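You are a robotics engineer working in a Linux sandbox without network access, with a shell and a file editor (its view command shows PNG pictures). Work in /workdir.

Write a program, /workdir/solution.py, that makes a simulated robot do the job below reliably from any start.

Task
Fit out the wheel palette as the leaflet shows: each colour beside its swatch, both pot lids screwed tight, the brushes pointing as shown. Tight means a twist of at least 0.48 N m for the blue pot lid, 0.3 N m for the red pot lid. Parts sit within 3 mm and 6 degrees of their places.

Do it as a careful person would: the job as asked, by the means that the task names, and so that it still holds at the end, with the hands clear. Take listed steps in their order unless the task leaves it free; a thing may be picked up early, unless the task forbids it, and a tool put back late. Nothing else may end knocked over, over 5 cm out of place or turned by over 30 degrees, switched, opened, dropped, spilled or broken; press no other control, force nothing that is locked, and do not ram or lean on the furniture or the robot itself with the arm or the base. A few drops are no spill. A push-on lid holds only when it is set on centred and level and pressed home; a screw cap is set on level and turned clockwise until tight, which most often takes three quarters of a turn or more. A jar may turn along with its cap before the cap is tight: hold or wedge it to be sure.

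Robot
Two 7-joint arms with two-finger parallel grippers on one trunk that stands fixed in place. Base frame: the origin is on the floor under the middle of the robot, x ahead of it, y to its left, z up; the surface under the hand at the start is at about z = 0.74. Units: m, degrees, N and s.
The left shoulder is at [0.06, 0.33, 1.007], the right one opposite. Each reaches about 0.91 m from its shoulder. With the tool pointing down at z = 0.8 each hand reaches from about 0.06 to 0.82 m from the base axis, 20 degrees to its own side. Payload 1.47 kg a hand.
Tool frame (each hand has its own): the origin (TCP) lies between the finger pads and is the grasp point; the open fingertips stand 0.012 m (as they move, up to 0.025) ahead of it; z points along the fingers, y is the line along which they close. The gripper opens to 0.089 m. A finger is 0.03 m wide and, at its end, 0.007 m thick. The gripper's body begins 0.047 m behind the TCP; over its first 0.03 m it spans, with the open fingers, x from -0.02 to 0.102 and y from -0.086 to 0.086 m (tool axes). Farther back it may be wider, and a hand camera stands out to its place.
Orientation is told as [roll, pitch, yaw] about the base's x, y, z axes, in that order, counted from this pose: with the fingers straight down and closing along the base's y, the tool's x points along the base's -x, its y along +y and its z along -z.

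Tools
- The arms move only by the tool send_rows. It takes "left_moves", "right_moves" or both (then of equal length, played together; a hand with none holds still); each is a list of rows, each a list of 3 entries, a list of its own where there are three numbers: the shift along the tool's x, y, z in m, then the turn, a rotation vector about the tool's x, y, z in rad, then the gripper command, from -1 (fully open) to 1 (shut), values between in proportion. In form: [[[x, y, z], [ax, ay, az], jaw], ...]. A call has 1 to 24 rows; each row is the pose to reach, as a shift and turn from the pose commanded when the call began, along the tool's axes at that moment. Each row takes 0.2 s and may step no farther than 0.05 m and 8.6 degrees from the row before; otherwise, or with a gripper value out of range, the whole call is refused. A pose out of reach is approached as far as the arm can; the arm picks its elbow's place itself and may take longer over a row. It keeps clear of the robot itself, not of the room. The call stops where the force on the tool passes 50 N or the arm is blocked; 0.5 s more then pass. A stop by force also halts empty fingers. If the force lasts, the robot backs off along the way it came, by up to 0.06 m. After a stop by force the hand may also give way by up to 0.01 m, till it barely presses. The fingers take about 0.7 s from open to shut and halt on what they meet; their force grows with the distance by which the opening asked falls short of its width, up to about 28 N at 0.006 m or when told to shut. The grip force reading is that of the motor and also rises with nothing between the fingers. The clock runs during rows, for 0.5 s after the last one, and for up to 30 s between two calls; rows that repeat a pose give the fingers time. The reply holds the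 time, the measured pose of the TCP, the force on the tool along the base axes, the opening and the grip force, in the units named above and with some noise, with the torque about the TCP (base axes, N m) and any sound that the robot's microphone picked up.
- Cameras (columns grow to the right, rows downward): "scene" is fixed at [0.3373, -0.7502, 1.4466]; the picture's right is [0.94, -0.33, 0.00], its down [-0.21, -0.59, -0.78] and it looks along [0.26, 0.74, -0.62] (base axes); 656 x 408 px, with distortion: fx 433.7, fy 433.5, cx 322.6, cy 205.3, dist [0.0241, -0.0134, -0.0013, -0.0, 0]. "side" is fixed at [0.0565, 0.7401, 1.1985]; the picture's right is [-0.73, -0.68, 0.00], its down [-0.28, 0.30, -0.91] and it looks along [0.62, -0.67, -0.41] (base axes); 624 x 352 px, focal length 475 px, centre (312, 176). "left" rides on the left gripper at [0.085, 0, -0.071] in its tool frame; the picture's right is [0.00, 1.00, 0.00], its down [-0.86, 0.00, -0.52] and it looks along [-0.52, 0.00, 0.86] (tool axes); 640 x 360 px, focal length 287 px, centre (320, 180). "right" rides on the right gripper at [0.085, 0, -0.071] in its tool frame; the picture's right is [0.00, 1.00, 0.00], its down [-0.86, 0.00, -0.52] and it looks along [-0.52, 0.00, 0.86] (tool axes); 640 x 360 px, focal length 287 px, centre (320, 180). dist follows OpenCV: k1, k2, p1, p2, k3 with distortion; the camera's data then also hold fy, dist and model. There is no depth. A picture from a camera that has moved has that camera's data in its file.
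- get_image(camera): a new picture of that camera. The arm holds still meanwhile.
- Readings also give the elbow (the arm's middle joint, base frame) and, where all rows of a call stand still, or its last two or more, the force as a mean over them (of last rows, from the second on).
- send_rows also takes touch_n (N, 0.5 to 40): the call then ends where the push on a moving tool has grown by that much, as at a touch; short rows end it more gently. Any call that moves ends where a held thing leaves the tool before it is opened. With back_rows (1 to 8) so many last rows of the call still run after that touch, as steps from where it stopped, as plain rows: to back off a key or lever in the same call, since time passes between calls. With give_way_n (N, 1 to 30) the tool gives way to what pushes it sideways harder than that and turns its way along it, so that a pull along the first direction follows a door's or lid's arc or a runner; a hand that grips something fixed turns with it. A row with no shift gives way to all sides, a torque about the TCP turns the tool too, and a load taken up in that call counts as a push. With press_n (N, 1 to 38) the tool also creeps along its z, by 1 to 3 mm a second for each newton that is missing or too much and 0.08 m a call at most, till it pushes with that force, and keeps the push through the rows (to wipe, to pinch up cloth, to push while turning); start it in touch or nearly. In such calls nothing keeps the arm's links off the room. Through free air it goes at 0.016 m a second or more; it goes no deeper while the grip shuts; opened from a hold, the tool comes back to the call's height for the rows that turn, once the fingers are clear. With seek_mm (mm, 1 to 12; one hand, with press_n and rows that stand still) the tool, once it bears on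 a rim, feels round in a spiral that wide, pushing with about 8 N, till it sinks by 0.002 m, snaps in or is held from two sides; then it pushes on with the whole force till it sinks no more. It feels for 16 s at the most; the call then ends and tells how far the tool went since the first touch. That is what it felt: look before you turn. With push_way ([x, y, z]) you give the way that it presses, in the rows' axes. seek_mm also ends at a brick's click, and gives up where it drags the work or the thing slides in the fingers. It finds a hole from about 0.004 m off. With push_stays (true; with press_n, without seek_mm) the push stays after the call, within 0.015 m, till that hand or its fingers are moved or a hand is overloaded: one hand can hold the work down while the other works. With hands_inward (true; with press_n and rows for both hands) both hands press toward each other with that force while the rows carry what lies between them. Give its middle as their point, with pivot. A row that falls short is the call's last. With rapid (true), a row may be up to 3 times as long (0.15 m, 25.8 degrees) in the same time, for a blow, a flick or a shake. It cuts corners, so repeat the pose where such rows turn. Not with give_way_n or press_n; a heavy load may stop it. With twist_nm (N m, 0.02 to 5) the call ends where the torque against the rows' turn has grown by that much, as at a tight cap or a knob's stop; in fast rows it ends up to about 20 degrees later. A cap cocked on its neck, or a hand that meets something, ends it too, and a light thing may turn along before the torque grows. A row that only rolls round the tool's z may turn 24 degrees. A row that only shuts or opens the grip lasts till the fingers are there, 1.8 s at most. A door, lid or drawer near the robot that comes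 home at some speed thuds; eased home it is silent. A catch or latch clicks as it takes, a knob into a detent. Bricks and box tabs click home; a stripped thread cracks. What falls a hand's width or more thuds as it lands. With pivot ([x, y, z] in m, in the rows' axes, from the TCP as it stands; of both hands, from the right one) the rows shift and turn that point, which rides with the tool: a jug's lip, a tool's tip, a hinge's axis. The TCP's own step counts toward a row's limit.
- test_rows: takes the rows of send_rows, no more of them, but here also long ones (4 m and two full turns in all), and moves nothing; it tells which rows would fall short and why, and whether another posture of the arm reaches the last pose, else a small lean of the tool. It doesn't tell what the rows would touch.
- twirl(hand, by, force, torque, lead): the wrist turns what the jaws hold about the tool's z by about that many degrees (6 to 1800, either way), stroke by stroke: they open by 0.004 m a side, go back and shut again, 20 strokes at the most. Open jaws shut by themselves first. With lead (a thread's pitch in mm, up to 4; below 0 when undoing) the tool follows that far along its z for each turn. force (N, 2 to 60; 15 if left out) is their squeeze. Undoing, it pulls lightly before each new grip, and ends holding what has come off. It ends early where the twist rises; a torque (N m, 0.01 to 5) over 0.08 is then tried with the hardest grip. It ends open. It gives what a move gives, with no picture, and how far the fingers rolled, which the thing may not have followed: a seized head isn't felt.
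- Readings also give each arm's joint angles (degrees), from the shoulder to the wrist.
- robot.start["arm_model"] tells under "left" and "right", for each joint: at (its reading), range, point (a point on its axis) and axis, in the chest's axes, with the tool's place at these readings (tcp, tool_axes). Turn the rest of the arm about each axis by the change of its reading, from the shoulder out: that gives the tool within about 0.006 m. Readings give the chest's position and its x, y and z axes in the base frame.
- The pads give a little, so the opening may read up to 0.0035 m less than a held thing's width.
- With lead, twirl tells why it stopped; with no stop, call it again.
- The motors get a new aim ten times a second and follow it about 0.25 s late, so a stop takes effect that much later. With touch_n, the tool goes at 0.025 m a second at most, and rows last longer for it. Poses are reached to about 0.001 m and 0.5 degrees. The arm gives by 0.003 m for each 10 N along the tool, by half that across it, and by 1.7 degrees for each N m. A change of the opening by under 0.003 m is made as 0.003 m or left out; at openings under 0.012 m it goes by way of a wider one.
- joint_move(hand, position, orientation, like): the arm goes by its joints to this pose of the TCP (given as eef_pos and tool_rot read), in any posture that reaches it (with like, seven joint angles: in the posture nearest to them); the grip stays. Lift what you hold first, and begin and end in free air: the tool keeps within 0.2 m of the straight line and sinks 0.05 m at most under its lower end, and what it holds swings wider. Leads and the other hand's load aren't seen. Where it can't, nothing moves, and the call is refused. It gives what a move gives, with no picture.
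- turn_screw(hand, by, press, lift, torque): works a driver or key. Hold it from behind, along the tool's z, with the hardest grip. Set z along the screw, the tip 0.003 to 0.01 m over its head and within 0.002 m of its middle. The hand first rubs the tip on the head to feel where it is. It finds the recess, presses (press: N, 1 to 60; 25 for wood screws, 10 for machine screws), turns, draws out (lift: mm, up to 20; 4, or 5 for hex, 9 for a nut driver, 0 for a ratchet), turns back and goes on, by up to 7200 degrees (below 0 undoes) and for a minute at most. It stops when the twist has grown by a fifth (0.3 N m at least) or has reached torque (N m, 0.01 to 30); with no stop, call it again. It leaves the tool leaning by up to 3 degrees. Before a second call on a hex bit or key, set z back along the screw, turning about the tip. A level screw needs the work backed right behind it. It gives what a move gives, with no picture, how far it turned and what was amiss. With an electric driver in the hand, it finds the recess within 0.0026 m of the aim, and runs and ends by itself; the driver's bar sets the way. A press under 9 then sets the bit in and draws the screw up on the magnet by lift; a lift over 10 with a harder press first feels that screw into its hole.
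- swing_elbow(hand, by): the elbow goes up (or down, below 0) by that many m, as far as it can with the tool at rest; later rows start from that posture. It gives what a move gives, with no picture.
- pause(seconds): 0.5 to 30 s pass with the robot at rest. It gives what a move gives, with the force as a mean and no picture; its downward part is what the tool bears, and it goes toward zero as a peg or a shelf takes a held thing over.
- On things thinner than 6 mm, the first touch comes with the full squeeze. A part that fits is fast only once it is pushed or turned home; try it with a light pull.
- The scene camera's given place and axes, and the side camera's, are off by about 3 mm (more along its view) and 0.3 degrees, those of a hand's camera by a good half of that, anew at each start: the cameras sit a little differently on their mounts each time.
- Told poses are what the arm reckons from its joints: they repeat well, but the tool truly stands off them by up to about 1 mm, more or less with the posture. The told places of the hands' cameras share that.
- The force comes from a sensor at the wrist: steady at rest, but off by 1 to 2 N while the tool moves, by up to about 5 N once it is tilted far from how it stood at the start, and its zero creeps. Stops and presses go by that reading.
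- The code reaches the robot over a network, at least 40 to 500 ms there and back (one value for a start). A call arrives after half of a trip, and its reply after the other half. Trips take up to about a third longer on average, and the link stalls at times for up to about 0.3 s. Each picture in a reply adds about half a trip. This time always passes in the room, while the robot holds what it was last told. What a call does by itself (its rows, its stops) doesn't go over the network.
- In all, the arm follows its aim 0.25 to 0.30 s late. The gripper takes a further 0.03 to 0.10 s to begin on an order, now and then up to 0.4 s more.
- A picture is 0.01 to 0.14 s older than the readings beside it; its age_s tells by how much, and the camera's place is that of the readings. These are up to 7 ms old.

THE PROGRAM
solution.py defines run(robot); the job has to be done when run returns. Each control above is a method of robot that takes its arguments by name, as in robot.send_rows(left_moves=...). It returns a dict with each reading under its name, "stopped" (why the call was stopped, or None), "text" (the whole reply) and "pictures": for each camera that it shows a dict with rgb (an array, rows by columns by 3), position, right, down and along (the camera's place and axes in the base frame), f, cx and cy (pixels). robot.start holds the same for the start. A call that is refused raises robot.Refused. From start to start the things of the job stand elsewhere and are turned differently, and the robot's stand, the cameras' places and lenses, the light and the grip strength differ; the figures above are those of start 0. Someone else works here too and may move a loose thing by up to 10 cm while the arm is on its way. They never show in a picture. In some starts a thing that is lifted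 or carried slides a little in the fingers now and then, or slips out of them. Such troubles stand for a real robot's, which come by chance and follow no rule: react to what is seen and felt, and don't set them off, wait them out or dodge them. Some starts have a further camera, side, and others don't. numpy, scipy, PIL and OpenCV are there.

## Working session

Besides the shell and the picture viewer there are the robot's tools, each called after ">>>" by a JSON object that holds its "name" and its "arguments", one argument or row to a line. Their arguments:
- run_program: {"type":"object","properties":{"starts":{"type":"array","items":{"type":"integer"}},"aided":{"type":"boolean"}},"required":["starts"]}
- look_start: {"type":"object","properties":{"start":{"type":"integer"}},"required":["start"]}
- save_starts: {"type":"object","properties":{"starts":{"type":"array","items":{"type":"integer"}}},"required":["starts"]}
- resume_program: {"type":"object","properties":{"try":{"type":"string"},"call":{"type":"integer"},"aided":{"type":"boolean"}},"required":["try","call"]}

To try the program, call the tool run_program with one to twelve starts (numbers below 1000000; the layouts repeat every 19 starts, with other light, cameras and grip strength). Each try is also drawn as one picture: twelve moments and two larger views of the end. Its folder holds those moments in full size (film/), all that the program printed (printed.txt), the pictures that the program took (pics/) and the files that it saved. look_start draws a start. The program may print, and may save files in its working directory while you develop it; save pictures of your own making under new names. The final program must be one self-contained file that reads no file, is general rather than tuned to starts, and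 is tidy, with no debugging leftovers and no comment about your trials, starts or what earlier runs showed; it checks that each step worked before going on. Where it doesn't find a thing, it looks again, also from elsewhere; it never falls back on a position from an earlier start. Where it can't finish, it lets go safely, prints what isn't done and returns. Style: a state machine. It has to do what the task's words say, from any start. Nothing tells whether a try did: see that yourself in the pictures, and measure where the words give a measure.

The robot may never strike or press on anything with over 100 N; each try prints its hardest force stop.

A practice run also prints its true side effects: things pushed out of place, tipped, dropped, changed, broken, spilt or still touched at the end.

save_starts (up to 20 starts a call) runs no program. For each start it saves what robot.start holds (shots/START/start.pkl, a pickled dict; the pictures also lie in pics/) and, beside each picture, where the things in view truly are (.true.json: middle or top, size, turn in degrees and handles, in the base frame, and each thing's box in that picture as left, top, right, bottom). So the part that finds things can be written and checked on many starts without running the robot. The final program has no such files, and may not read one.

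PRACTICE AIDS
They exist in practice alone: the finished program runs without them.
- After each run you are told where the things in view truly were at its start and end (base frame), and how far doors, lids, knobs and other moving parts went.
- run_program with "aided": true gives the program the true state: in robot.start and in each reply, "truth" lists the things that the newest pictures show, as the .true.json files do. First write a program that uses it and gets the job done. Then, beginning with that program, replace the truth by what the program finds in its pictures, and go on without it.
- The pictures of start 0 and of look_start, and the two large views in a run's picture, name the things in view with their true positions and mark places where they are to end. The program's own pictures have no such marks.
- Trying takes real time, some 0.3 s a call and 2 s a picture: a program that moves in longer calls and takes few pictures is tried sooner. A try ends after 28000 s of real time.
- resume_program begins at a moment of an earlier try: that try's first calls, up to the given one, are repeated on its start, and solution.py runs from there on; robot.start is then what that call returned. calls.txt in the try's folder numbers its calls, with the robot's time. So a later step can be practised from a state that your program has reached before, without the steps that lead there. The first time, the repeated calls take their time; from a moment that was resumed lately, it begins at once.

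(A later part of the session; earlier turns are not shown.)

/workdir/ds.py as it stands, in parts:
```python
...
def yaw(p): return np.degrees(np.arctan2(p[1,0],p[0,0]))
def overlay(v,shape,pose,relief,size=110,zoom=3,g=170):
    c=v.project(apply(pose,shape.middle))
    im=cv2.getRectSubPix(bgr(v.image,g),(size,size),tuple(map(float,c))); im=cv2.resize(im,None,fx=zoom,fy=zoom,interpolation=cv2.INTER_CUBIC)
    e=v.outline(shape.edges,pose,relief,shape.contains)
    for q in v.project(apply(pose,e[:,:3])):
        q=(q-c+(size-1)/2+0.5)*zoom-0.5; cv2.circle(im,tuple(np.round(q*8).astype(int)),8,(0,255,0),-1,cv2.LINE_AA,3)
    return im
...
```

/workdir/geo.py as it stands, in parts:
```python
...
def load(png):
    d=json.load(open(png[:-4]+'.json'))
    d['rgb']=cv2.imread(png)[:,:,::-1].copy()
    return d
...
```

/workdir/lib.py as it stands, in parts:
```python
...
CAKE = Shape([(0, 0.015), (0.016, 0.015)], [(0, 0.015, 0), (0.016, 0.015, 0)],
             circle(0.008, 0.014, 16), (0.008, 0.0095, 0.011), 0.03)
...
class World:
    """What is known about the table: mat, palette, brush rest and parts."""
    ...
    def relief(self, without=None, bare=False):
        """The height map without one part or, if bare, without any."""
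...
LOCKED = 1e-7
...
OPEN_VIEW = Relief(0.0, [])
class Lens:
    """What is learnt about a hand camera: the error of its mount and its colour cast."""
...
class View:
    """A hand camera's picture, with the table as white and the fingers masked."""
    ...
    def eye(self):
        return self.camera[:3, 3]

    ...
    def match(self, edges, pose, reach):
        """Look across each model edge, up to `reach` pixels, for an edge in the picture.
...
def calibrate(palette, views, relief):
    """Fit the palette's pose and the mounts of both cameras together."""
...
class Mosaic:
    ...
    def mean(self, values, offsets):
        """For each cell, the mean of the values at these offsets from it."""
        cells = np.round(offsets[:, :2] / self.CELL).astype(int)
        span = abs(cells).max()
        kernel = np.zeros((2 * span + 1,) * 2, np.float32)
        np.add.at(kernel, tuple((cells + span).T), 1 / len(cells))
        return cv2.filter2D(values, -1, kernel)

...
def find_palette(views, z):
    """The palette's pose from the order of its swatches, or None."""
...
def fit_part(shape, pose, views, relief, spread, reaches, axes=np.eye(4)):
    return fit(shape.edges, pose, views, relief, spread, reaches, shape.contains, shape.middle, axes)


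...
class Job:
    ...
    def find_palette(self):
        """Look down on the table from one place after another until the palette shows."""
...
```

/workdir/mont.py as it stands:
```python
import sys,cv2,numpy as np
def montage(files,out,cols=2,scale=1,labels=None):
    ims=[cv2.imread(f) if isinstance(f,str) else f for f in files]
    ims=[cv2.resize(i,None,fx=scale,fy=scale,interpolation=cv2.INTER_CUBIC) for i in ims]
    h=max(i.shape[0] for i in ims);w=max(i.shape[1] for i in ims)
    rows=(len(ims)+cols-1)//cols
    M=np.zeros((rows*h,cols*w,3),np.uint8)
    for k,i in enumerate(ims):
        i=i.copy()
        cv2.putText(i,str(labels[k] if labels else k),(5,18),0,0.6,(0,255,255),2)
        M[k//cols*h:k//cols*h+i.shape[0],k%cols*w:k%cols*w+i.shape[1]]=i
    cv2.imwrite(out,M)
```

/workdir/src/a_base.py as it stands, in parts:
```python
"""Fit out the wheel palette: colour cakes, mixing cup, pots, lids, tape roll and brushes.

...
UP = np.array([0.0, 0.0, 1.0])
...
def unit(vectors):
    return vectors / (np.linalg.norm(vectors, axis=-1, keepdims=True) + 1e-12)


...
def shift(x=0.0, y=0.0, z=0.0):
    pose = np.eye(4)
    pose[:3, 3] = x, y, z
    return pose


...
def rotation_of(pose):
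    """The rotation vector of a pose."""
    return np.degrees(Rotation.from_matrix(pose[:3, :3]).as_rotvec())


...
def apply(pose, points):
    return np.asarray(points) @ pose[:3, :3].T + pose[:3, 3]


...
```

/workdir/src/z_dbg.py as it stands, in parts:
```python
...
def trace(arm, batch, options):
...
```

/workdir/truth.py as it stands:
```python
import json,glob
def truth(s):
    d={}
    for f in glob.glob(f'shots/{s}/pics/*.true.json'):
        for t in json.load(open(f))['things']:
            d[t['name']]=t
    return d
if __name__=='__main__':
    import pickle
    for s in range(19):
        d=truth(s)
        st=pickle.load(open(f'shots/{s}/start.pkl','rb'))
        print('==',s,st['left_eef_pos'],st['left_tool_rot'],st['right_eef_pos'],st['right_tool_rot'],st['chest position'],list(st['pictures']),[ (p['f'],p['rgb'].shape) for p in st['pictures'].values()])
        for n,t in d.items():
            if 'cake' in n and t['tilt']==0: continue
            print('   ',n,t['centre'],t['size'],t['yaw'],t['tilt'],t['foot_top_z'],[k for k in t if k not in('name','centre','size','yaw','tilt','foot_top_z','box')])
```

```bash
cd /workdir; grep -v '^ *[0-9.]* [lr] n\|picture\|  seed\|flat' runs/012_start0/trace.txt | cut -c1-230 | sed 's/np.float64//g; s/array//g' | head -250
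```

```text
FIND_PALETTE 
palette score 0.7395579814910889
SURVEY 
mat 0.11714427173137665 0.60172456442449
calibrated 0.7707621553402415 [ 6.23124415e-01 -4.67049118e-04  7.62032263e-01] -89.90830488422002 [(([-0.63132023, -2.02577278, -3.62452523]), ([ 0.01877668, -0.04103518, -0.04461888])), (([ 1.5030684 , -0.15172309
   found red pot (([ 0.7294, -0.29  ,  0.7705]), 0, 0.54, np.False_)
   found red lid (([ 0.602 , -0.2092,  0.7543]), 0, 0.72, np.False_)
   found red brush (([ 0.5056, -0.2932,  0.7707]), 1, 0.55, np.False_)
   found blue pot (([ 0.7296, -0.215 ,  0.7705]), 0, 0.62, np.False_)
   found blue lid (([ 0.6143, -0.2943,  0.7543]), 0, 0.7, np.False_)
   found tape roll (([ 0.457 , -0.1221,  0.757 ]), 0, 0.66, np.False_)
   found mixing cup (([ 0.6939, -0.3948,  0.759 ]), 0, 0.61, np.False_)
   found black brush (([ 0.5499, -0.2939,  0.7711]), 0, 0.61, np.False_)
   found red cake (([0.7605, 0.2773, 0.756 ]), 0, 0.55, np.False_)
   found blue cake (([0.5789, 0.2835, 0.756 ]), 0, 0.68, np.False_)
   found orange cake (([0.6886, 0.4004, 0.7541]), 30, 0.64, np.False_)
   found yellow cake (([0.5827, 0.3883, 0.756 ]), 0, 0.52, np.False_)
   found green cake (([0.4647, 0.3862, 0.756 ]), 0, 0.63, np.False_)
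   found teal cake (([0.6507, 0.3352, 0.756 ]), 0, 0.67, np.False_)
   found purple cake (([0.7393, 0.404 , 0.753 ]), 23, 0.73, np.False_)
   found brown cake (([0.5725, 0.1985, 0.756 ]), 0, 0.65, np.False_)
   found pink cake (([0.386 , 0.1992, 0.748 ]), 0, 0.58, np.False_)
   found beige cake (([0.6868, 0.2488, 0.756 ]), 0, 0.62, np.False_)
   found black cake (([0.4658, 0.3002, 0.756 ]), 0, 0.58, np.False_)
   found grey cake (([0.6337, 0.2885, 0.756 ]), 0, 0.73, np.False_)
CHOOSE 
PLAN yellow cake
APPROACH yellow cake
   is_at yellow cake 0.7 [ 0.   0.7 -0.1] 0.9
   TRUTH sighted yellow cake [ 0.6 -1.6  0. ] tilt 0 0 yaw 0.0 56.0
   plan left True 1.6 [0, 0]
GRASP yellow cake
CARRY yellow cake
ALIGN yellow cake
   held (0.46, ([ 1. ,  0. , -0.1]), ([ 0.,  0., -0.])) (0.8, ([ 4.8, -0.1, -3.8]), ([-0. , -0.7, -0. ]))
   TRUTH held yellow cake [ 2.2  2.2 -3.1] tilt 1 0 yaw 60.1 26.0
   palette 0.87 [-0.1 -0.3] 0.05
SEAT yellow cake
   gap 2.3
RELEASE yellow cake
CHECK yellow cake
   palette 0.86 [ 0.2 -0.3] 0.04
   is_at yellow cake 0.73 [-0.1 -0.5 -0.2] 1.2
   TRUTH placed yellow cake [ 0.2 -0.6  0. ] tilt 0 0 yaw 0.1 25.0
CHOOSE yellow cake
PLAN orange cake
APPROACH orange cake
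   is_at orange cake 0.64 [ 0.2  0.1 -0.2] 0.6
   TRUTH sighted orange cake [ 1.8 -0.6 -0.1] tilt 31 28 yaw 85.5 58.0
   plan left True 3.5 [26, 5]
GRASP orange cake
CARRY orange cake
ALIGN orange cake
   held (0.67, ([-0.2, -0.1, -0.1]), ([ 0. ,  0.4, -0. ])) (0.85, ([ 1.7, -0.2, -3.3]), ([ 0. ,  1.3, -0. ]))
   TRUTH held orange cake [-0.7  1.8 -3.6] tilt 1 3 yaw 20.2 82.0
   palette 0.82 [ 0.2 -0.5] 0.08
SEAT orange cake
   gap 2.0
RELEASE orange cake
CHECK orange cake
   palette 0.82 [ 0.3 -0.6] 0.07
   is_at orange cake 0.71 [ 0.5 -0.3 -0.2] 1.0
   TRUTH placed orange cake [ 0.3 -1.3  0. ] tilt 0 0 yaw 0.2 83.0
CHOOSE orange cake
PLAN red cake
APPROACH red cake
   is_at red cake 0.6 [-0.5 -0.3 -0.4] 1.1
   TRUTH sighted red cake [ 1.  -0.1  0. ] tilt 0 0 yaw 0.0 69.0
   plan left True 1.7 [5, 5]
GRASP red cake
CARRY red cake
ALIGN red cake
   held (0.65, ([ 1.3,  0. , -0.1]), ([ 0.,  0., -0.])) (0.87, ([ 4.1, -0.1, -2.8]), ([-0. , -0.5, -0. ]))
   TRUTH held red cake [ 4.3  0.5 -3.4] tilt 1 0 yaw 75.1 54.0
   palette 0.81 [0.1 0.2] -0.09
SEAT red cake
   gap 2.7
RELEASE red cake
CHECK red cake
   palette 0.78 [-0.   0.3] -0.11
   is_at red cake 0.74 [ 0.  -0.1 -0.2] 1.3
   TRUTH placed red cake [ 0.6 -0.1  0. ] tilt 0 0 yaw 90.0 52.0
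CHOOSE red cake
PLAN pink cake
APPROACH pink cake
   is_at pink cake 0.81 [-0.3 -0.2  0.2] 0.5
   TRUTH sighted pink cake [0.9 0.  0. ] tilt 0 0 yaw 90.0 89.0
   plan right True 0.1 [0, 0]
GRASP pink cake
CARRY pink cake
ALIGN pink cake
   held (0.81, ([-0.5,  0.1, -0.2]), ([ 0.,  0., -0.])) (0.83, ([ 0.4,  0.1, -1.2]), ([ 0. , -0.4, -0. ]))
   TRUTH held pink cake [-0.2 -0.4  0.2] tilt 0 0 yaw 0.1 89.0
   palette 0.81 [-0.5  0.7] -0.01
SEAT pink cake
   gap -0.1
RELEASE pink cake
CHECK pink cake
   palette 0.69 [-0.6  0.4] -0.1
   is_at pink cake 0.75 [0.5 0.2 0.3] 0.1
   TRUTH placed pink cake [-0.5 -0.   0. ] tilt 0 0 yaw 90.0 89.0
CHOOSE pink cake
PLAN purple cake
APPROACH purple cake
   is_at purple cake 0.64 [ 0.4 -0.2 -0.2] 0.6
   TRUTH sighted purple cake [ 1.  -0.1 -0.8] tilt 24 23 yaw 0.4 80.0
   plan left True 2.6 [24, 0]
GRASP purple cake
CARRY purple cake
ALIGN purple cake
   held (0.74, ([ 1. ,  0. , -0.1]), ([ 0. , -0.2,  0. ])) (0.86, ([ 2.8,  0.1, -1.8]), ([ 0. , -1.3,  0. ]))
   TRUTH held purple cake [ 2.3  0.4 -2.4] tilt 2 1 yaw 20.1 9.0
   palette 0.8 [0.3 0.2] -0.04
SEAT purple cake
   gap 3.5
   seek gap -2.4 [1.9 0.6]
RELEASE purple cake
CHECK purple cake
   palette 0.76 [0.4 0.2] -0.08
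   is_at purple cake 0.74 [-0.1 -0.5  0. ] 1.3
   TRUTH placed purple cake [ 1.1 -0.1  0. ] tilt 0 0 yaw 0.0 9.0
CHOOSE purple cake
PLAN blue cake
APPROACH blue cake
   is_at blue cake 0.75 [-0.  -0.3 -0.1] 0.9
   TRUTH sighted blue cake [ 0.9 -0.7  0. ] tilt 0 0 yaw 90.0 86.0
   plan left True 0.1 [0, 0]
GRASP blue cake
CARRY blue cake
ALIGN blue cake
   held (0.46, ([ 0.4, -0. , -0.1]), ([ 0., -0., -0.])) (0.85, ([ 4.1, -0.2, -4.5]), ([-0. , -0.8, -0. ]))
   TRUTH held blue cake [-1.3  3.6 -4.4] tilt 1 0 yaw 25.1 22.0
   palette 0.84 [ 0.3 -0.2] 0.03
CARRY blue cake
ALIGN blue cake
   held (0.91, ([-0.4,  0. ,  0.1]), ([ 0., -0., -0.])) (0.92, ([-1.1, -0. ,  0.8]), ([ 0. ,  0.2, -0. ]))
   TRUTH held blue cake [-1.8  2.7 -4.4] tilt 0 1 yaw 40.1 37.0
   palette 0.83 [ 0.5 -0.2] 0.07
SEAT blue cake
   gap 1.4
RELEASE blue cake
CHECK blue cake
   palette 0.83 [ 0.4 -0.2] 0.07
   is_at blue cake 0.77 [-0.1 -0.1 -0.2] 1.2
   TRUTH placed blue cake [ 0.6 -0.4  0. ] tilt 0 0 yaw 0.2 46.0
CHOOSE blue cake
PLAN green cake
APPROACH green cake
   is_at green cake 0.68 [-0.2  0.2 -0.3] 1.4
   TRUTH sighted green cake [ 0.7 -0.7  0. ] tilt 0 0 yaw 0.0 13.0
   plan left True 0.0 [0, 0]
GRASP green cake
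CARRY green cake
ALIGN green cake
   held (0.44, ([ 1.4,  0. , -0. ]), ([ 0.,  0., -0.])) (0.8, ([ 4.7, -0.2, -3.9]), ([-0. , -0.3, -0. ]))
   TRUTH held green cake [ 1.9  3.2 -3.5] tilt 1 0 yaw 55.0 67.0
   palette 0.79 [ 0.7 -0.1] -0.01
SEAT green cake
   gap 2.1
RELEASE green cake
CHECK green cake
   palette 0.78 [ 1.  -0.3] -0.02
   is_at green cake 0.71 [-0.2 -0.3 -0.2] 1.2
   TRUTH placed green cake [ 1.1 -0.3  0. ] tilt 0 0 yaw 0.1 68.0
CHOOSE green cake
PLAN teal cake
APPROACH teal cake
   is_at teal cake 0.79 [-0.2 -0.3 -0.1] 1.2
   TRUTH sighted teal cake [ 0.5 -1.   0. ] tilt 0 0 yaw 0.0 66.0
   plan left True 0.1 [0, 0]
GRASP teal cake
CARRY teal cake
ALIGN teal cake
   held (0.48, ([ 1. ,  0. , -0.1]), ([ 0.,  0., -0.])) (0.78, ([ 4.1, -0.2, -3.5]), ([-0. , -0.8,  0. ]))
   TRUTH held teal cake [ 0.7  2.7 -3.8] tilt 1 0 yaw 80.3 57.0
   palette 0.77 [ 0.7 -0.3] -0.03
CARRY teal cake
ALIGN teal cake
   held (0.89, ([-0.1, -0. , -0.1]), ([ 0., -0., -0.])) (0.91, ([ 0.2,  0. , -0.3]), ([ 0. , -0.4,  0. ]))
   TRUTH held teal cake [ 0.2  3.1 -3.5] tilt 0 1 yaw 90.0 66.0
   palette 0.8 [ 0.2 -0.1] -0.02
SEAT teal cake
   gap 2.3
RELEASE teal cake
CHECK teal cake
   palette 0.8 [ 0.5 -0.1] -0.04
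   is_at teal cake 0.78 [-0.4  0.2 -0.2] 1.1
   TRUTH placed teal cake [ 0.6 -0.7  0. ] tilt 0 0 yaw 0.1 60.0
CHOOSE teal cake
PLAN black cake
APPROACH black cake
   is_at black cake 0.6 [-0.2  0.8 -0.2] 0.8
   TRUTH sighted black cake [ 0.6 -0.8  0. ] tilt 0 0 yaw 0.0 49.0
   plan left True 0.0 [0, 0]
GRASP black cake
CARRY black cake
ALIGN black cake
   held (0.57, ([ 0.3,  0. , -0.1]), ([0., 0., 0.])) (0.85, ([ 3.6, -0.2, -3.5]), ([-0. , -1.4,  0. ]))
   TRUTH held black cake [ 1.5  3.  -3.9] tilt 1 0 yaw 85.0 44.0
   palette 0.84 [ 0.1 -0.2] 0.02
CARRY black cake
ALIGN black cake
   held (0.9, ([-0.1, -0.1, -0.1]), ([-0.,  0., -0.])) (0.9, ([ 0.3, -0.1, -0.5]), ([-0. , -0.1, -0. ]))
   TRUTH held black cake [ 0.5  2.6 -3.1] tilt 0 1 yaw 5.1 54.0
   palette 0.86 [ 0.  -0.5] -0.02
SEAT black cake
   gap 2.2
RELEASE black cake
CHECK black cake
   palette 0.85 [ 0.  -0.3] -0.01
   is_at black cake 0.84 [ 0.7  0.1 -0.3] 1.5
   TRUTH placed black cake [-0.1 -0.1  0. ] tilt 0 0 yaw 0.1 54.0
CHOOSE black cake
PLAN grey cake
APPROACH grey cake
   is_at grey cake 0.69 [-0.1  0.1  0. ] 1.2
   TRUTH sighted grey cake [ 0.7 -0.4  0. ] tilt 0 0 yaw 90.0 0.0
   plan left True 0.1 [0, 0]
GRASP grey cake
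CARRY grey cake
ALIGN grey cake
   held (0.63, ([-0.3, -0. , -0.2]), ([ 0.,  0., -0.])) (0.88, ([ 2.2, -0.2, -2.9]), ([ 0. , -0.8, -0. ]))
   TRUTH held grey cake [-0.2  1.9 -2.4] tilt 1 0 yaw 24.9 24.0
   palette 0.87 [ 0.4 -0.3] 0.01
SEAT grey cake
   gap 3.0
   seek gap -2.7 [-0.4  3.3]
RELEASE grey cake
CHECK grey cake
   palette 0.86 [ 0.4 -0.4] 0.01
   is_at grey cake 0.8 [0.9 0.3 0. ] 1.3
   TRUTH placed grey cake [-0.2 -1.   0. ] tilt 0 0 yaw 0.1 29.0
CHOOSE grey cake
PLAN brown cake
APPROACH brown cake
   is_at brown cake 0.69 [ 0.1 -0.2 -0.3] 1.3
   TRUTH sighted brown cake [ 0.6 -0.6  0. ] tilt 0 0 yaw 0.0 35.0
   plan left True 0.1 [0, 0]
GRASP brown cake
CARRY brown cake
ALIGN brown cake
   held (0.53, ([ 0.5, -0. , -0. ]), ([-0.,  0.,  0.])) (0.68, ([ 4.1, -0.2, -3.4]), ([-0. , -0.9,  0. ]))
   TRUTH held brown cake [ 4.   1.  -3.1] tilt 1 0 yaw 45.2 80.0
   palette 0.76 [ 0.5 -0.8] -0.08
SEAT brown cake
   gap 2.4
RELEASE brown cake
CHECK brown cake
   palette 0.77 [ 0.5 -0.4] -0.07
   is_at brown cake 0.73 [-0.4  0.2 -0.1] 1.2
```

View /workdir/runs/012_start0/film.png

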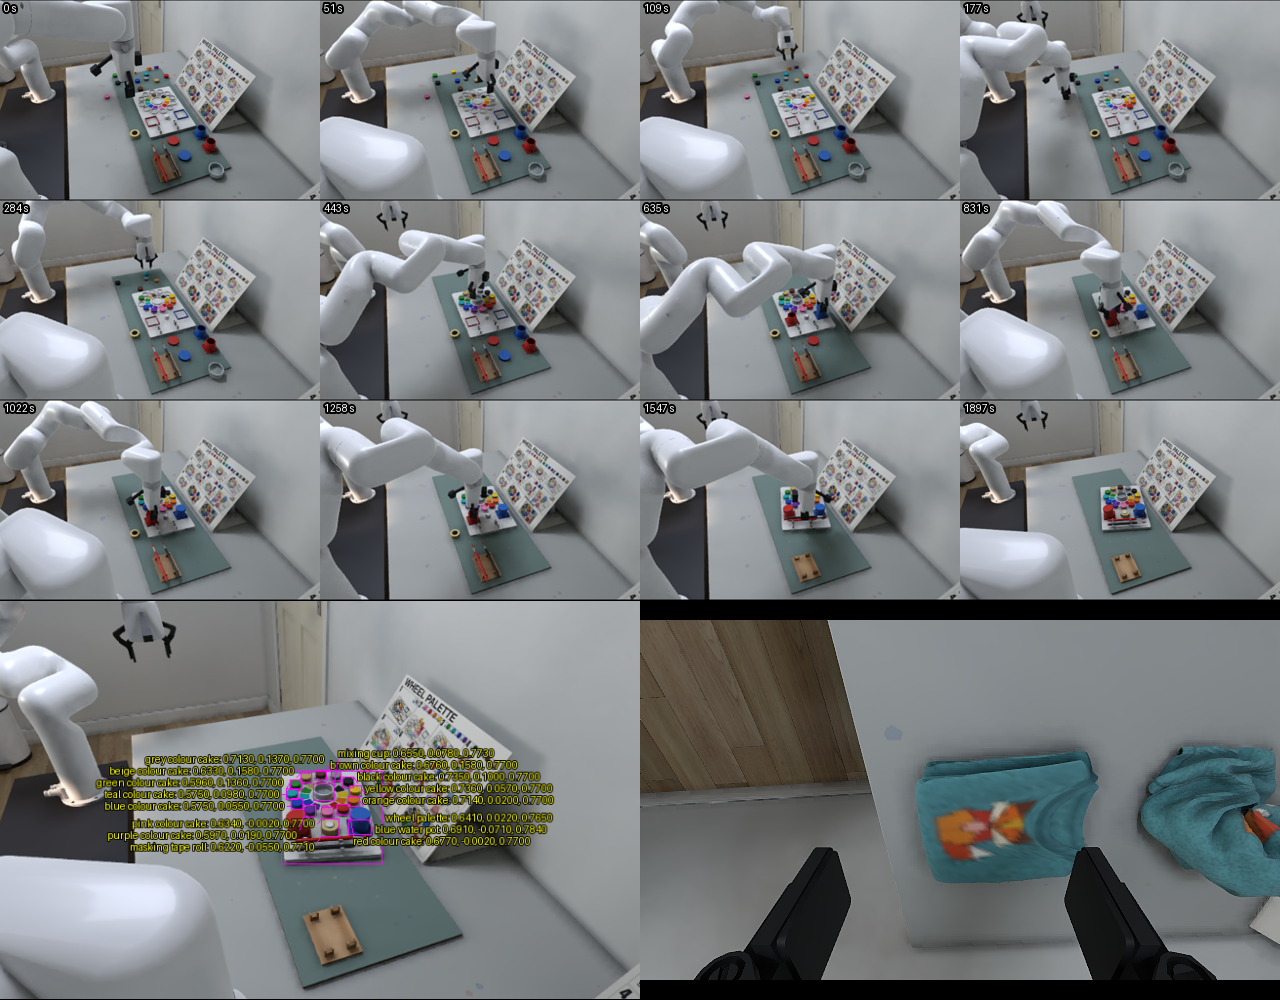

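```bash
cd /workdir && cat > tr.sh <<'EOF'
#!/bin/bash
grep -v '^ *[0-9.]* [lr] n\|picture\|  seed\|flat' $1/trace.txt | sed 's/np.float64//g; s/array//g; s/np\.//g; s/  */ /g' | cut -c1-200
EOF
chmod +x tr.sh; ./tr.sh runs/012_start0 | sed -n 265,480p | tr '\n' '|' | sed 's/|\([A-Z]\)/\n\1/g' | cut -c1-600
```

```text
 gap 3.3| seek gap -2.6 [1.1 3. ]
RELEASE beige cake
CHECK beige cake| palette 0.77 [ 0.8 -0.2] -0.04| is_at beige cake 0.8 [-0.4 0.1 0.1] 1.0| TRUTH placed beige cake [ 1.3 -0.8 0. ] tilt 0 0 yaw 0.0 38.0
CHOOSE beige cake
PLAN mixing cup
APPROACH mixing cup| is_at mixing cup 0.67 [-0.9 0.7 0.3] 0.5| TRUTH sighted mixing cup [ 0.3 -0.4 0. ] tilt 0 0 yaw 0.0 23.0| plan right True 0.1 [0, 0]
GRASP mixing cup
CARRY mixing cup
ALIGN mixing cup| held (0.67, ([0.2, 0. , 0.3]), ([ 0., 0., -0.])) (0.68, ([-0.1, 0. , 0.6]), ([0. , 0.2, 0. ]))| TRUTH held mixing cup [ 0.4 -0.7 0.2] tilt 0 1 yaw 40.1 63.0| palette 0.76 [-0.3 0.4] 0.01
SEAT mixing cup| gap 0.6
RELEASE mixing cup
CHECK mixing cup| palette 0.69 [-0.3 0.4] 0.0| is_at mixing cup 0.6 [0.2 0.1 0.2] 0.1| TRUTH placed mixing cup [-0.2 -0. 0. ] tilt 0 0 yaw 0.1 63.0
CHOOSE mixing cup
PLAN blue pot
APPROACH blue pot| is_at blue pot 0.81 [-1.4 1.6 -0.3] 0.5| TRUTH sighted blue pot [ 0.2 -0.7 0.5] tilt 0 0 yaw 0.5 0.0| plan right True 0.2 [0, 0]
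GRASP blue pot
CARRY blue pot
ALIGN blue pot| held (0.78, ([-0.2, -0.1, 0. ]), ([-0. , -0. , 0.9])) (0.81, ([ 0.4, -0. , -0.3]), ([ 0. , -0.7, -0.3]))| TRUTH held blue pot [-0. -0.6 0.5] tilt 0 0 yaw 1.2 0.0| palette 0.89 [1.2 0.3] -0.1
SEAT blue pot| gap 7.7| seek gap 4.8 [1.1 0. ]
CARRY blue pot
SET_ASIDE blue pot
CARRY blue pot
ALIGN blue pot| held (0.5, ([ 1.6, -0. , 0.3]), ([ 0. , -0. , -1.7])) (0.6, ([ 5.8, -0.1, -2.3]), ([ 0. , -0.2, -3.3]))| TRUTH held blue pot [ 1.1 -6. -3.3] tilt 1 4 yaw 86.6 85.0
SEAT blue pot| gap -2.4
RELEASE blue pot
CHOOSE blue pot
PLAN blue pot
APPROACH blue pot| is_at blue pot 0.31 [-0.3 1.5 -0.1] 0.7
SEARCH blue pot| is_at green cake 0.74 [0.3 1. 0.1] 0.7| is_at blue cake 0.75 [0.4 1.7 0.1] 0.5| is_at tape roll 0.72 [0.3 0.5 0.6] 0.2| found blue pot (([ 0.3927, -0.0556, 0.7625]), 0, 0.64, False_)
CHOOSE blue pot
PLAN blue pot
APPROACH blue pot| is_at blue pot 0.81 [ 0.2 -0.2 -0.4] 0.6| TRUTH sighted blue pot [-0.4 -0.6 0.5] tilt 0 0 yaw 87.6 88.0| plan right True 0.2 [0, 0]
GRASP blue pot
CARRY blue pot
ALIGN blue pot| held (0.61, ([-0.3, 0.1, -0.1]), ([-0. , -0. , 0.6])) (0.69, ([ 1.3, 0.2, -1.1]), ([ 0. , -1.3, -1.5]))| TRUTH held blue pot [-0.3 -0.5 -0.3] tilt 0 0 yaw 0.9 1.0| palette 0.9 [0.7 0.7] -0.18
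SEAT blue pot| gap 8.0| seek gap -0.1 [-2.8 0.4]
RELEASE blue pot
CHECK blue pot| palette 0.72 [-0.2 0.4] -0.09| is_at blue pot 0.78 [-0.7 0.2 0.1] 0.4| TRUTH placed blue pot [ 0.9 -0. 0.5] tilt 0 0 yaw 0.0 0.0
CHOOSE blue pot
PLAN red pot
APPROACH red pot| is_at red pot 0.83 [-1.2 -0.5 -0.6] 0.2| plan right True 0.1 [0, 0]
GRASP red pot
CARRY red pot
ALIGN red pot| held (0.71, ([ 0.1, 0.1, -0.1]), ([-0. , -0. , 0.1])) (0.79, ([ 0.7, 0.2, -0.5]), ([-0. , -0.7, -1.1]))| palette 0.81 [-0.5 0.4] -0.05
SEAT red pot| gap -0.1
RELEASE red pot
CHECK red pot| palette 0.75 [-0.2 0.4] -0.15| is_at red pot 0.8 [-0.1 -0.2 -0. ] 0.2
CHOOSE red pot
PLAN blue lid
APPROACH blue lid| is_at blue lid 0.77 [ 0.4 0.6 -0.2] 0.8| plan right True 2.1 [0, 0]
GRASP blue lid
CARRY blue lid
ALIGN blue lid| held (0.64, ([ 0. , 0.2, -0.2]), ([ 0., 0., -0.])) (0.7, ([-0.2, 0.1, 0.3]), ([ 0. , 1.7, -0. ]))| palette 0.72 [1.3 0.1] -0.24
SEAT blue lid| gap 3.4| seek gap -0.3 [-3.6 -0.6]
RELEASE blue lid
CHECK blue lid| palette 0.73 [ 0.4 -0. ] -0.31| is_at blue lid 0.65 [-2. -0. -0.1] 0.4
CHOOSE blue lid
SCREW blue lid| screw 60 0.03| screw 120 0.05| screw 180 0.02| screw 240 0.04| screw 300 0.04| screw 360 0.05| screw 420 0.04| screw 480 0.04| screw 515 -0.03| screw 518 0.0| screw 520 -0.01| screw 523 -0.01| screw 525 0.0| screw 526 0.0| screw 527 -0.01| screw 529 0.0| screw 530 0.0| screw 531 -0.01| screw 532 0.0| screw 532 0.0| screw 534 0.0| screw 535 0.0| screw 536 -0.01| screw 538 -0.01| screw 539 0.02| screw 539 0.01| screw 540 0.0| screw 541 -0.01| screw 543 0.03| screw 544 0.03| screw 545 0.09| screw 545 0.03| screw 546 0.05| screw 546 0.01| screw 547 0.01| screw 547 0.02| screw 548 0
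CHECK blue lid| palette 0.88 [-0.8 0.1] -0.17| is_at blue lid 0.72 [-0.1 0.6 -0.6] 0.5
CHOOSE blue lid
PLAN red lid
APPROACH red lid| is_at red lid 0.75 [ 0.1 0.6 -0.2] 0.5| plan right True 1.5 [0, 0]
GRASP red lid
CARRY red lid
ALIGN red lid| held (0.76, ([-0. , 0. , -0.3]), ([-0., 0., -0.])) (0.8, ([-0.1, -0. , 0.1]), ([ 0. , 1.6, -0. ]))| palette 0.76 [-0.4 0.4] -0.05
SEAT red lid| gap -0.5
RELEASE red lid
CHECK red lid| palette 0.82 [-0.3 0.4] -0.02| is_at red lid 0.78 [-0.7 0.8 -0.3] 0.3
CHOOSE red lid
SCREW red lid| screw 60 0.01| screw 120 0.01| screw 180 0.04| screw 240 0.03| screw 300 0.04| screw 360 0.04| screw 420 0.03| screw 480 0.05| screw 521 0.01| screw 523 -0.0| screw 526 0.0| screw 529 0.0| screw 531 0.01| screw 533 0.0| screw 536 0.0| screw 538 0.0| screw 541 0.01| screw 542 -0.0| screw 545 0.0| screw 546 0.01| screw 548 -0.0| screw 549 -0.0| screw 550 0.01| screw 552 -0.03| screw 554 0.01| screw 555 0.01| screw 555 0.01| screw 557 -0.01| screw 558 0.01| screw 559 0.01| screw 559 -0.0| screw 560 0.01| screw 560 -0.0| screw 561 0.01| screw 562 0.04| screw 562 0.04| screw 562 -0.0
```

```bash
cd /workdir && grep calibrated runs/012_start*/trace.txt; python3 - <<'EOF'
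import json
for n in ('left','right'):
    print(json.load(open(f'start0/pics/000_{n}.json')))
EOF
ls runs/012_start0/pics | wc -l; ls runs/012_start0/pics | head -30 | tr '\n' ' '; du -sh runs; df -h /workdir | tail -1
```

```text
runs/012_start0/trace.txt:calibrated 0.7707621553402415 [ 6.23124415e-01 -4.67049118e-04  7.62032263e-01] -89.90830488422002 [(array([-0.63132023, -2.02577278, -3.62452523]), array([ 0.01877668, -0.04103518, -0.04461888])), (array([ 1.5030684 , -0.15172309, -0.39209441]), array([-0.17542374, -0.22972612,  0.0604872 ]))]
runs/012_start3/trace.txt:calibrated 0.6550415560810824 [ 0.62251813 -0.04885761  0.7620535 ] -89.94097804525812 [(array([-1.42450347, -0.5587617 ,  0.86910473]), array([ 0.01436967,  0.05943895, -0.17847061])), (array([-2.42945357, -0.52910871, -1.28110314]), array([-0.20507684, -0.09279608,  0.01903609]))]
{'position': [0.3199, 0.2246, 1.1579], 'right': [-0.0008, 1.0, -0.0007], 'down': [0.8553, 0.001, 0.5181], 'along': [0.5181, -0.0002, -0.8553], 'f': 287.4, 'cx': 320.0, 'cy': 180.0, 'age_s': 0.108}
{'position': [0.3571, -0.1368, 1.0958], 'right': [-0.0011, 1.0, -0.0011], 'down': [0.8557, 0.0014, 0.5175], 'along': [0.5175, -0.0003, -0.8557], 'f': 287.4, 'cx': 320.0, 'cy': 180.0, 'age_s': 0.1}
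346
000_left.json 000_left.png 000_right.json 000_right.png 000_scene.json 000_scene.png 000_side.json 000_side.png 004_right.json 004_right.png 008_right.json 008_right.png 011_right.json 011_right.png 013_right.json 013_right.png 016_right.json 016_right.png 018_right.json 018_right.png 021_right.json 021_right.png 023_right.json 023_right.png 029_left.json 029_left.png 031_left.json 031_left.png 034_left.json 034_left.png 311M	runs
/dev/vda        252G  2.0G   80G   3% /
```

```bash
cd /workdir && export OMP_NUM_THREADS=1 OPENBLAS_NUM_THREADS=1 && cat >> ds.py <<'EOF'
import re
def load_run(run):
    """lazy views with the mounts of the run"""
    rec=pickle.load(open(run+'/views.pkl','rb'))
    f=sorted([x for x in glob.glob(run+'/pics/*.png') if '/000_' not in x],key=lambda x:int(x.split('/')[-1].split('_')[0]))
    lenses={'left':Lens(),'right':Lens()}
    for r in rec: lenses[r['side']].mount=r['mount']
    def get(k):
        r=rec[k]; p=dict(r['cam'],rgb=cv2.imread(f[k])[:,:,::-1].copy())
        v=View(p,lenses[r['side']],r['pose'],r['width']); v.k=k; v.side=r['side']; v.truth=r.get('truth'); v.file=f[k]; v.width=r['width']; return v
    for side in lenses:
        get([k for k,r in enumerate(rec) if r['side']==side][0])
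    ctx={}; st=''
    for l in open(run+'/trace.txt'):
        if l[:1].isupper(): st=l.strip()
        m=re.match(r'\s+picture (\d+)',l)
        if m: ctx[int(m.group(1))]=st
    return get,ctx,lenses
EOF
cat > t7.py <<'EOF'
from ds import *
import mont
get,ctx,L=load_run('runs/012_start0')
ims=[]
for k,c in ctx.items():
    if c in('ALIGN yellow cake','ALIGN pink cake','ALIGN green cake','ALIGN red cake'):
        v=get(k); t=v.truth[c[6:].replace('cake','colour cake')]
        pose=shift(*t['centre'])@shift(*-CAKE.middle)
        print(c,v.side,apply(np.linalg.inv(v.tool),t['centre']),v.width)
        ims.append(overlay(v,CAKE,pose,OPEN_VIEW,size=130,zoom=4))
mont.montage(ims,'v/a.png',cols=2)
EOF
python3 t7.py
```

```text
ALIGN yellow cake left [-0.0014  0.0005  0.0252] 0.0296
ALIGN red cake left [0.0021 0.0006 0.0249] 0.0296
ALIGN pink cake right [0.0009 0.0005 0.0252] 0.03
ALIGN green cake left [-0.0009 -0.0005  0.0252] 0.0296
```

View /workdir/v/a.png

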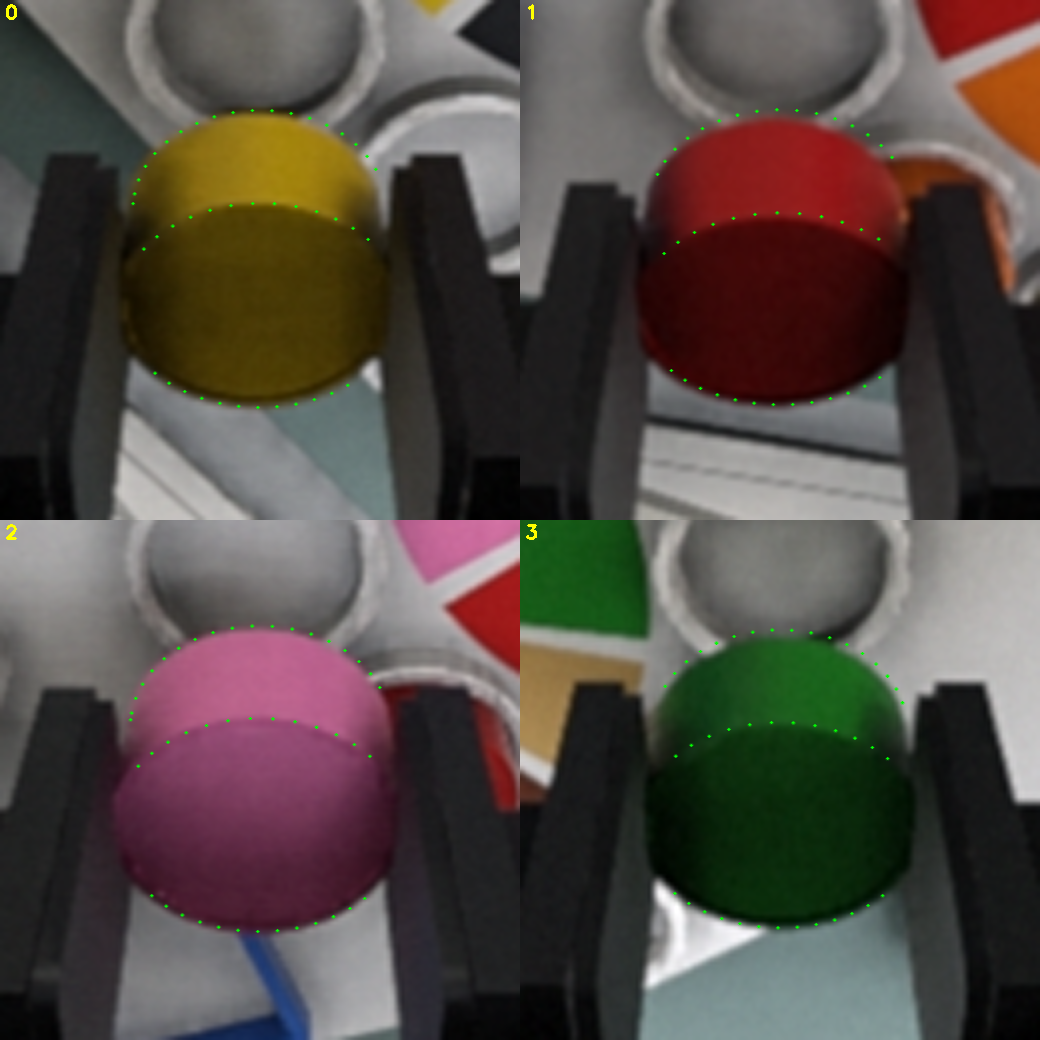

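```bash
cd /workdir && export OMP_NUM_THREADS=1 OPENBLAS_NUM_THREADS=1 && cat > t8.py <<'EOF'
from ds import *
import sys
from scipy.optimize import least_squares
def retone(v,mode):
    im=cv2.GaussianBlur(v.image,(0,0),0.7)
    if mode=='log': return
    if mode=='max':
        N=cv2.blur(cv2.dilate(im,np.ones((9,9),np.uint8)),(3,3))*0.8+0.12
        v.slopes=[cv2.Sobel(im,-1,1-k,k,scale=0.125)/N for k in (0,1)]
    if mode=='lin':
        im=im**2.2
        N=cv2.blur(cv2.dilate(im,np.ones((9,9),np.uint8)),(3,3))*1.3+0.05
        v.slopes=[cv2.Sobel(im,-1,1-k,k,scale=0.125)/N for k in (0,1)]
for run in ('runs/012_start0','runs/012_start3'):
  for mode in ('log','max','lin'):
    get,ctx,L=load_run(run)
    S=[get(k) for k,c in ctx.items() if c.startswith(('FIND_PALETTE','SURVEY')) and k<17]
    for v in S: retone(v,mode)
    for l in L.values(): l.mount=np.eye(4)
    W=World(); W.palette=find_palette(S[:1],0.762)
    W.palette,q=calibrate(W.palette,S,W.relief())
    print(run,mode,round(q,2),W.palette[:3,3],round(yaw(W.palette),2),[(s,np.round(l.mount[:3,3]*1e3,1),np.round(rotation_of(l.mount),2)) for s,l in L.items()])
    out={'left':[],'right':[]}
    for k,c in ctx.items():
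        if c.startswith('ALIGN') and 'cake' in c:
            v=get(k); retone(v,mode); t=v.truth.get(c[6:].replace('cake','colour cake'))
            if not t: continue
            pose=shift(*t['centre'])@shift(*-CAKE.middle)
            across=unit(v.tool[:3,1]*(1,1,0)); axes=np.eye(4); axes[:3,:3]=np.column_stack([np.cross(across,UP),across,UP])
            p,q=fit_part(CAKE,pose,[v],OPEN_VIEW,(0.01,0.01,0.01,2,2,LOCKED),(4,3,3,2,1.5),axes)
            out[v.side].append(((p-pose)[:3,3]@axes[:3,:3]*1e3).round(1))
    for s,o in out.items():
        if o: print('    ',s,len(o),np.mean(o,0).round(1),np.std(o,0).round(1),np.array(o)[:,2])
EOF
python3 t8.py
```

```text
runs/012_start0 log 0.77 [ 0.6231 -0.0005  0.762 ] -89.91 [('left', array([-0.6, -2. , -3.6]), array([ 0.02, -0.04, -0.04])), ('right', array([ 1.5, -0.2, -0.4]), array([-0.18, -0.23,  0.06]))]
     left 14 [ 2.9 -0.3 -3.2] [0.7 0.5 0.7] [-3.3 -3.9 -3.4 -1.9 -3.8 -3.7 -3.2 -4.  -3.7 -3.7 -3.4 -2.2 -2.5 -2.3]
     right 1 [ 0.7 -0.3 -0.6] [0. 0. 0.] [-0.6]
runs/012_start0 max 0.85 [ 0.6232 -0.0005  0.762 ] -89.93 [('left', array([-0.5, -2.1, -3.4]), array([ 0.03, -0.07, -0.03])), ('right', array([1.6, 0.1, 0. ]), array([-0.08, -0.26,  0.12]))]
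     left 14 [ 2.  -0.3 -2.4] [0.5 0.5 0.4] [-1.8 -2.8 -2.5 -1.8 -2.8 -2.8 -2.2 -2.8 -2.5 -2.9 -2.5 -2.  -1.7 -2.2]
     right 1 [ 1.  -0.3 -0.9] [0. 0. 0.] [-0.9]
runs/012_start0 lin 0.85 [ 0.6232 -0.0005  0.762 ] -89.93 [('left', array([-0.5, -2.2, -3.1]), array([ 0.04, -0.07, -0.  ])), ('right', array([1.4, 0.3, 0.4]), array([ 0.01, -0.22,  0.14]))]
     left 14 [ 1.2 -0.3 -1.5] [0.5 0.5 0.4] [-1.  -1.3 -1.7 -1.2 -1.8 -2.  -1.2 -2.1 -1.6 -1.9 -1.5 -1.4 -0.8 -1.8]
     right 1 [ 1.3 -0.4 -1. ] [0. 0. 0.] [-1.]
runs/012_start3 log 0.65 [ 0.6225 -0.0489  0.7621] -89.94 [('left', array([-1.4, -0.6,  0.9]), array([ 0.01,  0.06, -0.18])), ('right', array([-2.4, -0.5, -1.3]), array([-0.2 , -0.09,  0.02]))]
     left 13 [ 2.9  0.4 -2.5] [0.7 0.7 0.5] [-2.6 -2.  -2.5 -1.9 -2.5 -2.6 -2.9 -3.6 -2.1 -3.1 -2.2 -2.8 -1.6]
     right 2 [ 1.7  0.3 -1.6] [0.7 0.  1.4] [-0.2 -3.1]
runs/012_start3 max 0.73 [ 0.6224 -0.049   0.7621] -89.98 [('left', array([-1.1, -0.9,  1.3]), array([-0.02, -0.03, -0.23])), ('right', array([-2.2, -0.5, -0.9]), array([-0.18, -0.13, -0.05]))]
     left 13 [ 2.1  0.5 -1.9] [0.4 0.7 0.3] [-1.6 -1.3 -1.8 -1.9 -1.7 -1.9 -1.9 -2.6 -1.6 -2.2 -2.  -2.1 -1.6]
     right 2 [ 1.6  0.4 -1.6] [0.3 0.  1. ] [-0.6 -2.5]
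runs/012_start3 lin 0.75 [ 0.6225 -0.049   0.7621] -89.96 [('left', array([-0.8, -0.8,  1.5]), array([ 0.02, -0.08, -0.26])), ('right', array([-2.4, -0.6, -0.4]), array([-0.18, -0.08, -0.05]))]
     left 13 [ 1.5  0.6 -1.1] [0.3 0.7 0.3] [-1.1 -0.6 -1.  -1.6 -0.9 -1.1 -1.  -1.6 -0.6 -1.3 -1.2 -1.3 -1.3]
     right 2 [ 1.4  0.3 -1.4] [0.2 0.  0.4] [-1.  -1.9]
```

```bash
cd /workdir && cat > tr.sh <<'EOF'
#!/bin/bash
grep -v '^ *[0-9.]* [lr] n\|picture\|  seed\|flat' $1/trace.txt | sed 's/np.float64//g; s/array//g; s/np\.//g; s/  */ /g; s/[][()]//g' | cut -c1-200 | tr '\n' '|' | sed 's/|\([A-Z]\)/\n\1/g' | grep -v '^\(CHOOSE\|PLAN\|RELEASE\|GRASP\|CARRY\)[a-z ]*$' | cut -c1-${2:-330}
EOF
./tr.sh runs/012_start0 260 | sed -n '/SCREW red lid/,$p' | head -90
```

```text
SCREW red lid| screw 60 0.01| screw 120 0.01| screw 180 0.04| screw 240 0.03| screw 300 0.04| screw 360 0.04| screw 420 0.03| screw 480 0.05| screw 521 0.01| screw 523 -0.0| screw 526 0.0| screw 529 0.0| screw 531 0.01| screw 533 0.0| screw 536 0.0| screw 538 
SEARCH red lid| palette 0.12 -0.2 0.5 -0.01
FIND_PALETTE red lid|palette score 0.748652994632721
SCREW red lid| screw 719 0.01| screw 719 0.05| screw 719 0.03| screw 719 0.01| screw 720 0.01| screw 720 0.01| screw 720 0.01| screw 720 0.01| screw 720 -0.0| screw 720 -0.0| screw 721 -0.0| screw 721 -0.01| screw 721 0.04| screw 721 -0.0| screw 722 0.01| scre
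SEARCH red lid| palette 0.12 0.3 1.  -0.07
FIND_PALETTE red lid|palette score 0.6732332110404968
SCREW red lid| screw 839 0.04| screw 839 -0.01| screw 840 0.11| screw 840 0.0| screw 841 0.1| screw 841 0.0| screw 842 0.08| screw 842 0.03| screw 843 0.11| screw 843 0.16| screw 846 1.05
CHECK red lid| palette 0.7 -1.6 -0.5 -0.0| is_at red lid 0.44 -1.7 0.1 -0.4 0.9
APPROACH tape roll| is_at tape roll 0.64 0.2 2.1 0.7 0.2| TRUTH sighted tape roll -0.8 -0.6 0.  tilt 0 0 yaw 90.0 7.0| plan right True 0.0 0, 0
ALIGN tape roll| held 0.45, -0.9, -0.1, 0.3, 0., 0., 0. 0.77, -2.2, -0.1, 2.4,  0. , -0.5, 0. | TRUTH held tape roll -0.9 1.5 2.  tilt 1 0 yaw 85.7 3.0| palette 0.81 -2.2 -0.6 -0.02
SEAT tape roll| gap 2.3
CHECK tape roll| palette 0.77 -1.9 -0.6 0.0| is_at tape roll 0.64  0.1 -0.5 0.6 0.3| TRUTH placed tape roll -0.8 1.2 0.  tilt 0 0 yaw 75.6 4.0
APPROACH red brush| is_at red brush 0.61  0.4 -1.5 -0.1 1.1| plan right True 0.4 1, 0
ALIGN red brush| held 0.6, -0.4, -0.3, 0. , 0., 0., 0. 0.75,  3. , -0.2, -2.8, -0. , -9.6, 0. | palette 0.82 -1.8 -0.3 0.14
ALIGN red brush| held 0.67, -0. , -0.1, 0. , -0., 0., 0. 0.65, -0.5, -0.1, 2.2, 0. , 0.5, 0. | palette 0.84 -1.8 -0.2 0.09
SEAT red brush| gap -2.6
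CHECK red brush| palette 0.86 -1.7 -0.3 0.06| is_at red brush 0.58  0.6 -0.9 -0.  1.3
APPROACH black brush| is_at black brush 0.74 -0.2 -0.6 0.  0.7| plan right True 0.4 0, 0
ALIGN black brush| held 0.52,  0.1, -0.1, -0.1, -0., -0., 0. 0.73,  2.3, -0.2, -7.9, 0. , 1.4, 0. | palette 0.69 -1.8 -0.1 0.12
SEAT black brush| gap -4.8
CHECK black brush| palette 0.62 -2. -0.1 0.14| is_at black brush 0.51 -0. 0.2 -0.3 0.8
INSPECT black brush| palette 0.81 -1.6 -1.  0.09| is_at pink cake 0.8 -1.5 -0.8 0.2 0.6| is_at red cake 0.76 -1.2 -0.4 -0.1 0.3| is_at orange cake 0.75 -1.9 -0.8 -0.1 0.3| is_at yellow cake 0.76 -2.1 -0.7 -0.2 0.2| is_at green cake 0.79 -1.8 -1.7 -0.1 0.8| is_
SEARCH blue pot| is_at pink cake 0.76 -1.4 -1.3 -0.2 0.4| is_at red cake 0.71 -1.2 -1.5 -0.3 1.3| is_at orange cake 0.72 -1.2 -1.4 -0.4 0.5| is_at yellow cake 0.78 -1.4 -1.7 -0.3 0.1| is_at green cake 0.57 -1. -1.3 -0.5 0.9| is_at teal cake 0.49 -0.5 -1.3 -0.1
SEARCH red pot| is_at pink cake 0.75 -1.3 -1.1 -0.2 0.4| is_at red cake 0.68 -0.6 -1.1 -0.1 1.4| is_at orange cake 0.72 -1. -1.5 -0.4 0.5| is_at yellow cake 0.76 -1.3 -1.6 -0.2 0.2| is_at green cake 0.56 -0.7 -1.4 -0.5 0.9| is_at teal cake 0.47 0.3 0.1 0.  0.2
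SEARCH blue pot| is_at pink cake 0.7 -1.5 -1.3 -0.1 0.4| is_at red cake 0.67 -1.3 -1.4 -0.1 1.3| is_at orange cake 0.67 -0.8 -1.6 -0.6 0.4| is_at yellow cake 0.69 -1.4 -1.9 -0.3 0.2| is_at green cake 0.56 -0.7 -1.5 -0.4 1.0| is_at teal cake 0.47 -0.1 -0.5 -0.1
SEARCH red pot| is_at pink cake 0.74 -1.3 -1.1 -0.2 0.4| is_at red cake 0.64 -0.9 -1.1 -0.1 1.3| is_at orange cake 0.7 -1.1 -1.5 -0.5 0.4| is_at yellow cake 0.72 -1.3 -1.6 -0.3 0.2| is_at green cake 0.55 -0.9 -1.5 -0.5 0.9| is_at teal cake 0.46 -0.1 -0.1 -0.  
SEARCH red pot| is_at pink cake 0.76 -1.3 -1.3 -0.2 0.4| is_at red cake 0.68 -0.9 -1.3 -0.1 1.2| is_at orange cake 0.68 -1. -1.4 -0.6 0.4| is_at yellow cake 0.72 -1.2 -1.7 -0.3 0.2| is_at green cake 0.59 -0.9 -1.6 -0.5 1.0| is_at teal cake 0.44 -0.1 -0.3 -0.1 
INSPECT red pot| palette 0.82 -1.2 -1.5 0.01| is_at pink cake 0.74 -1.2 -1.3 -0.3 0.2| is_at red cake 0.64 -0.4 -1.4 -0.2 0.7| is_at orange cake 0.64 -1.4 -1.5 -0.5 0.4| is_at yellow cake 0.72 -1.5 -2. -0.3 0.3| is_at green cake 0.72 -0.9 -2. -0.4 0.9| is_at t
FINISH red pot|
```

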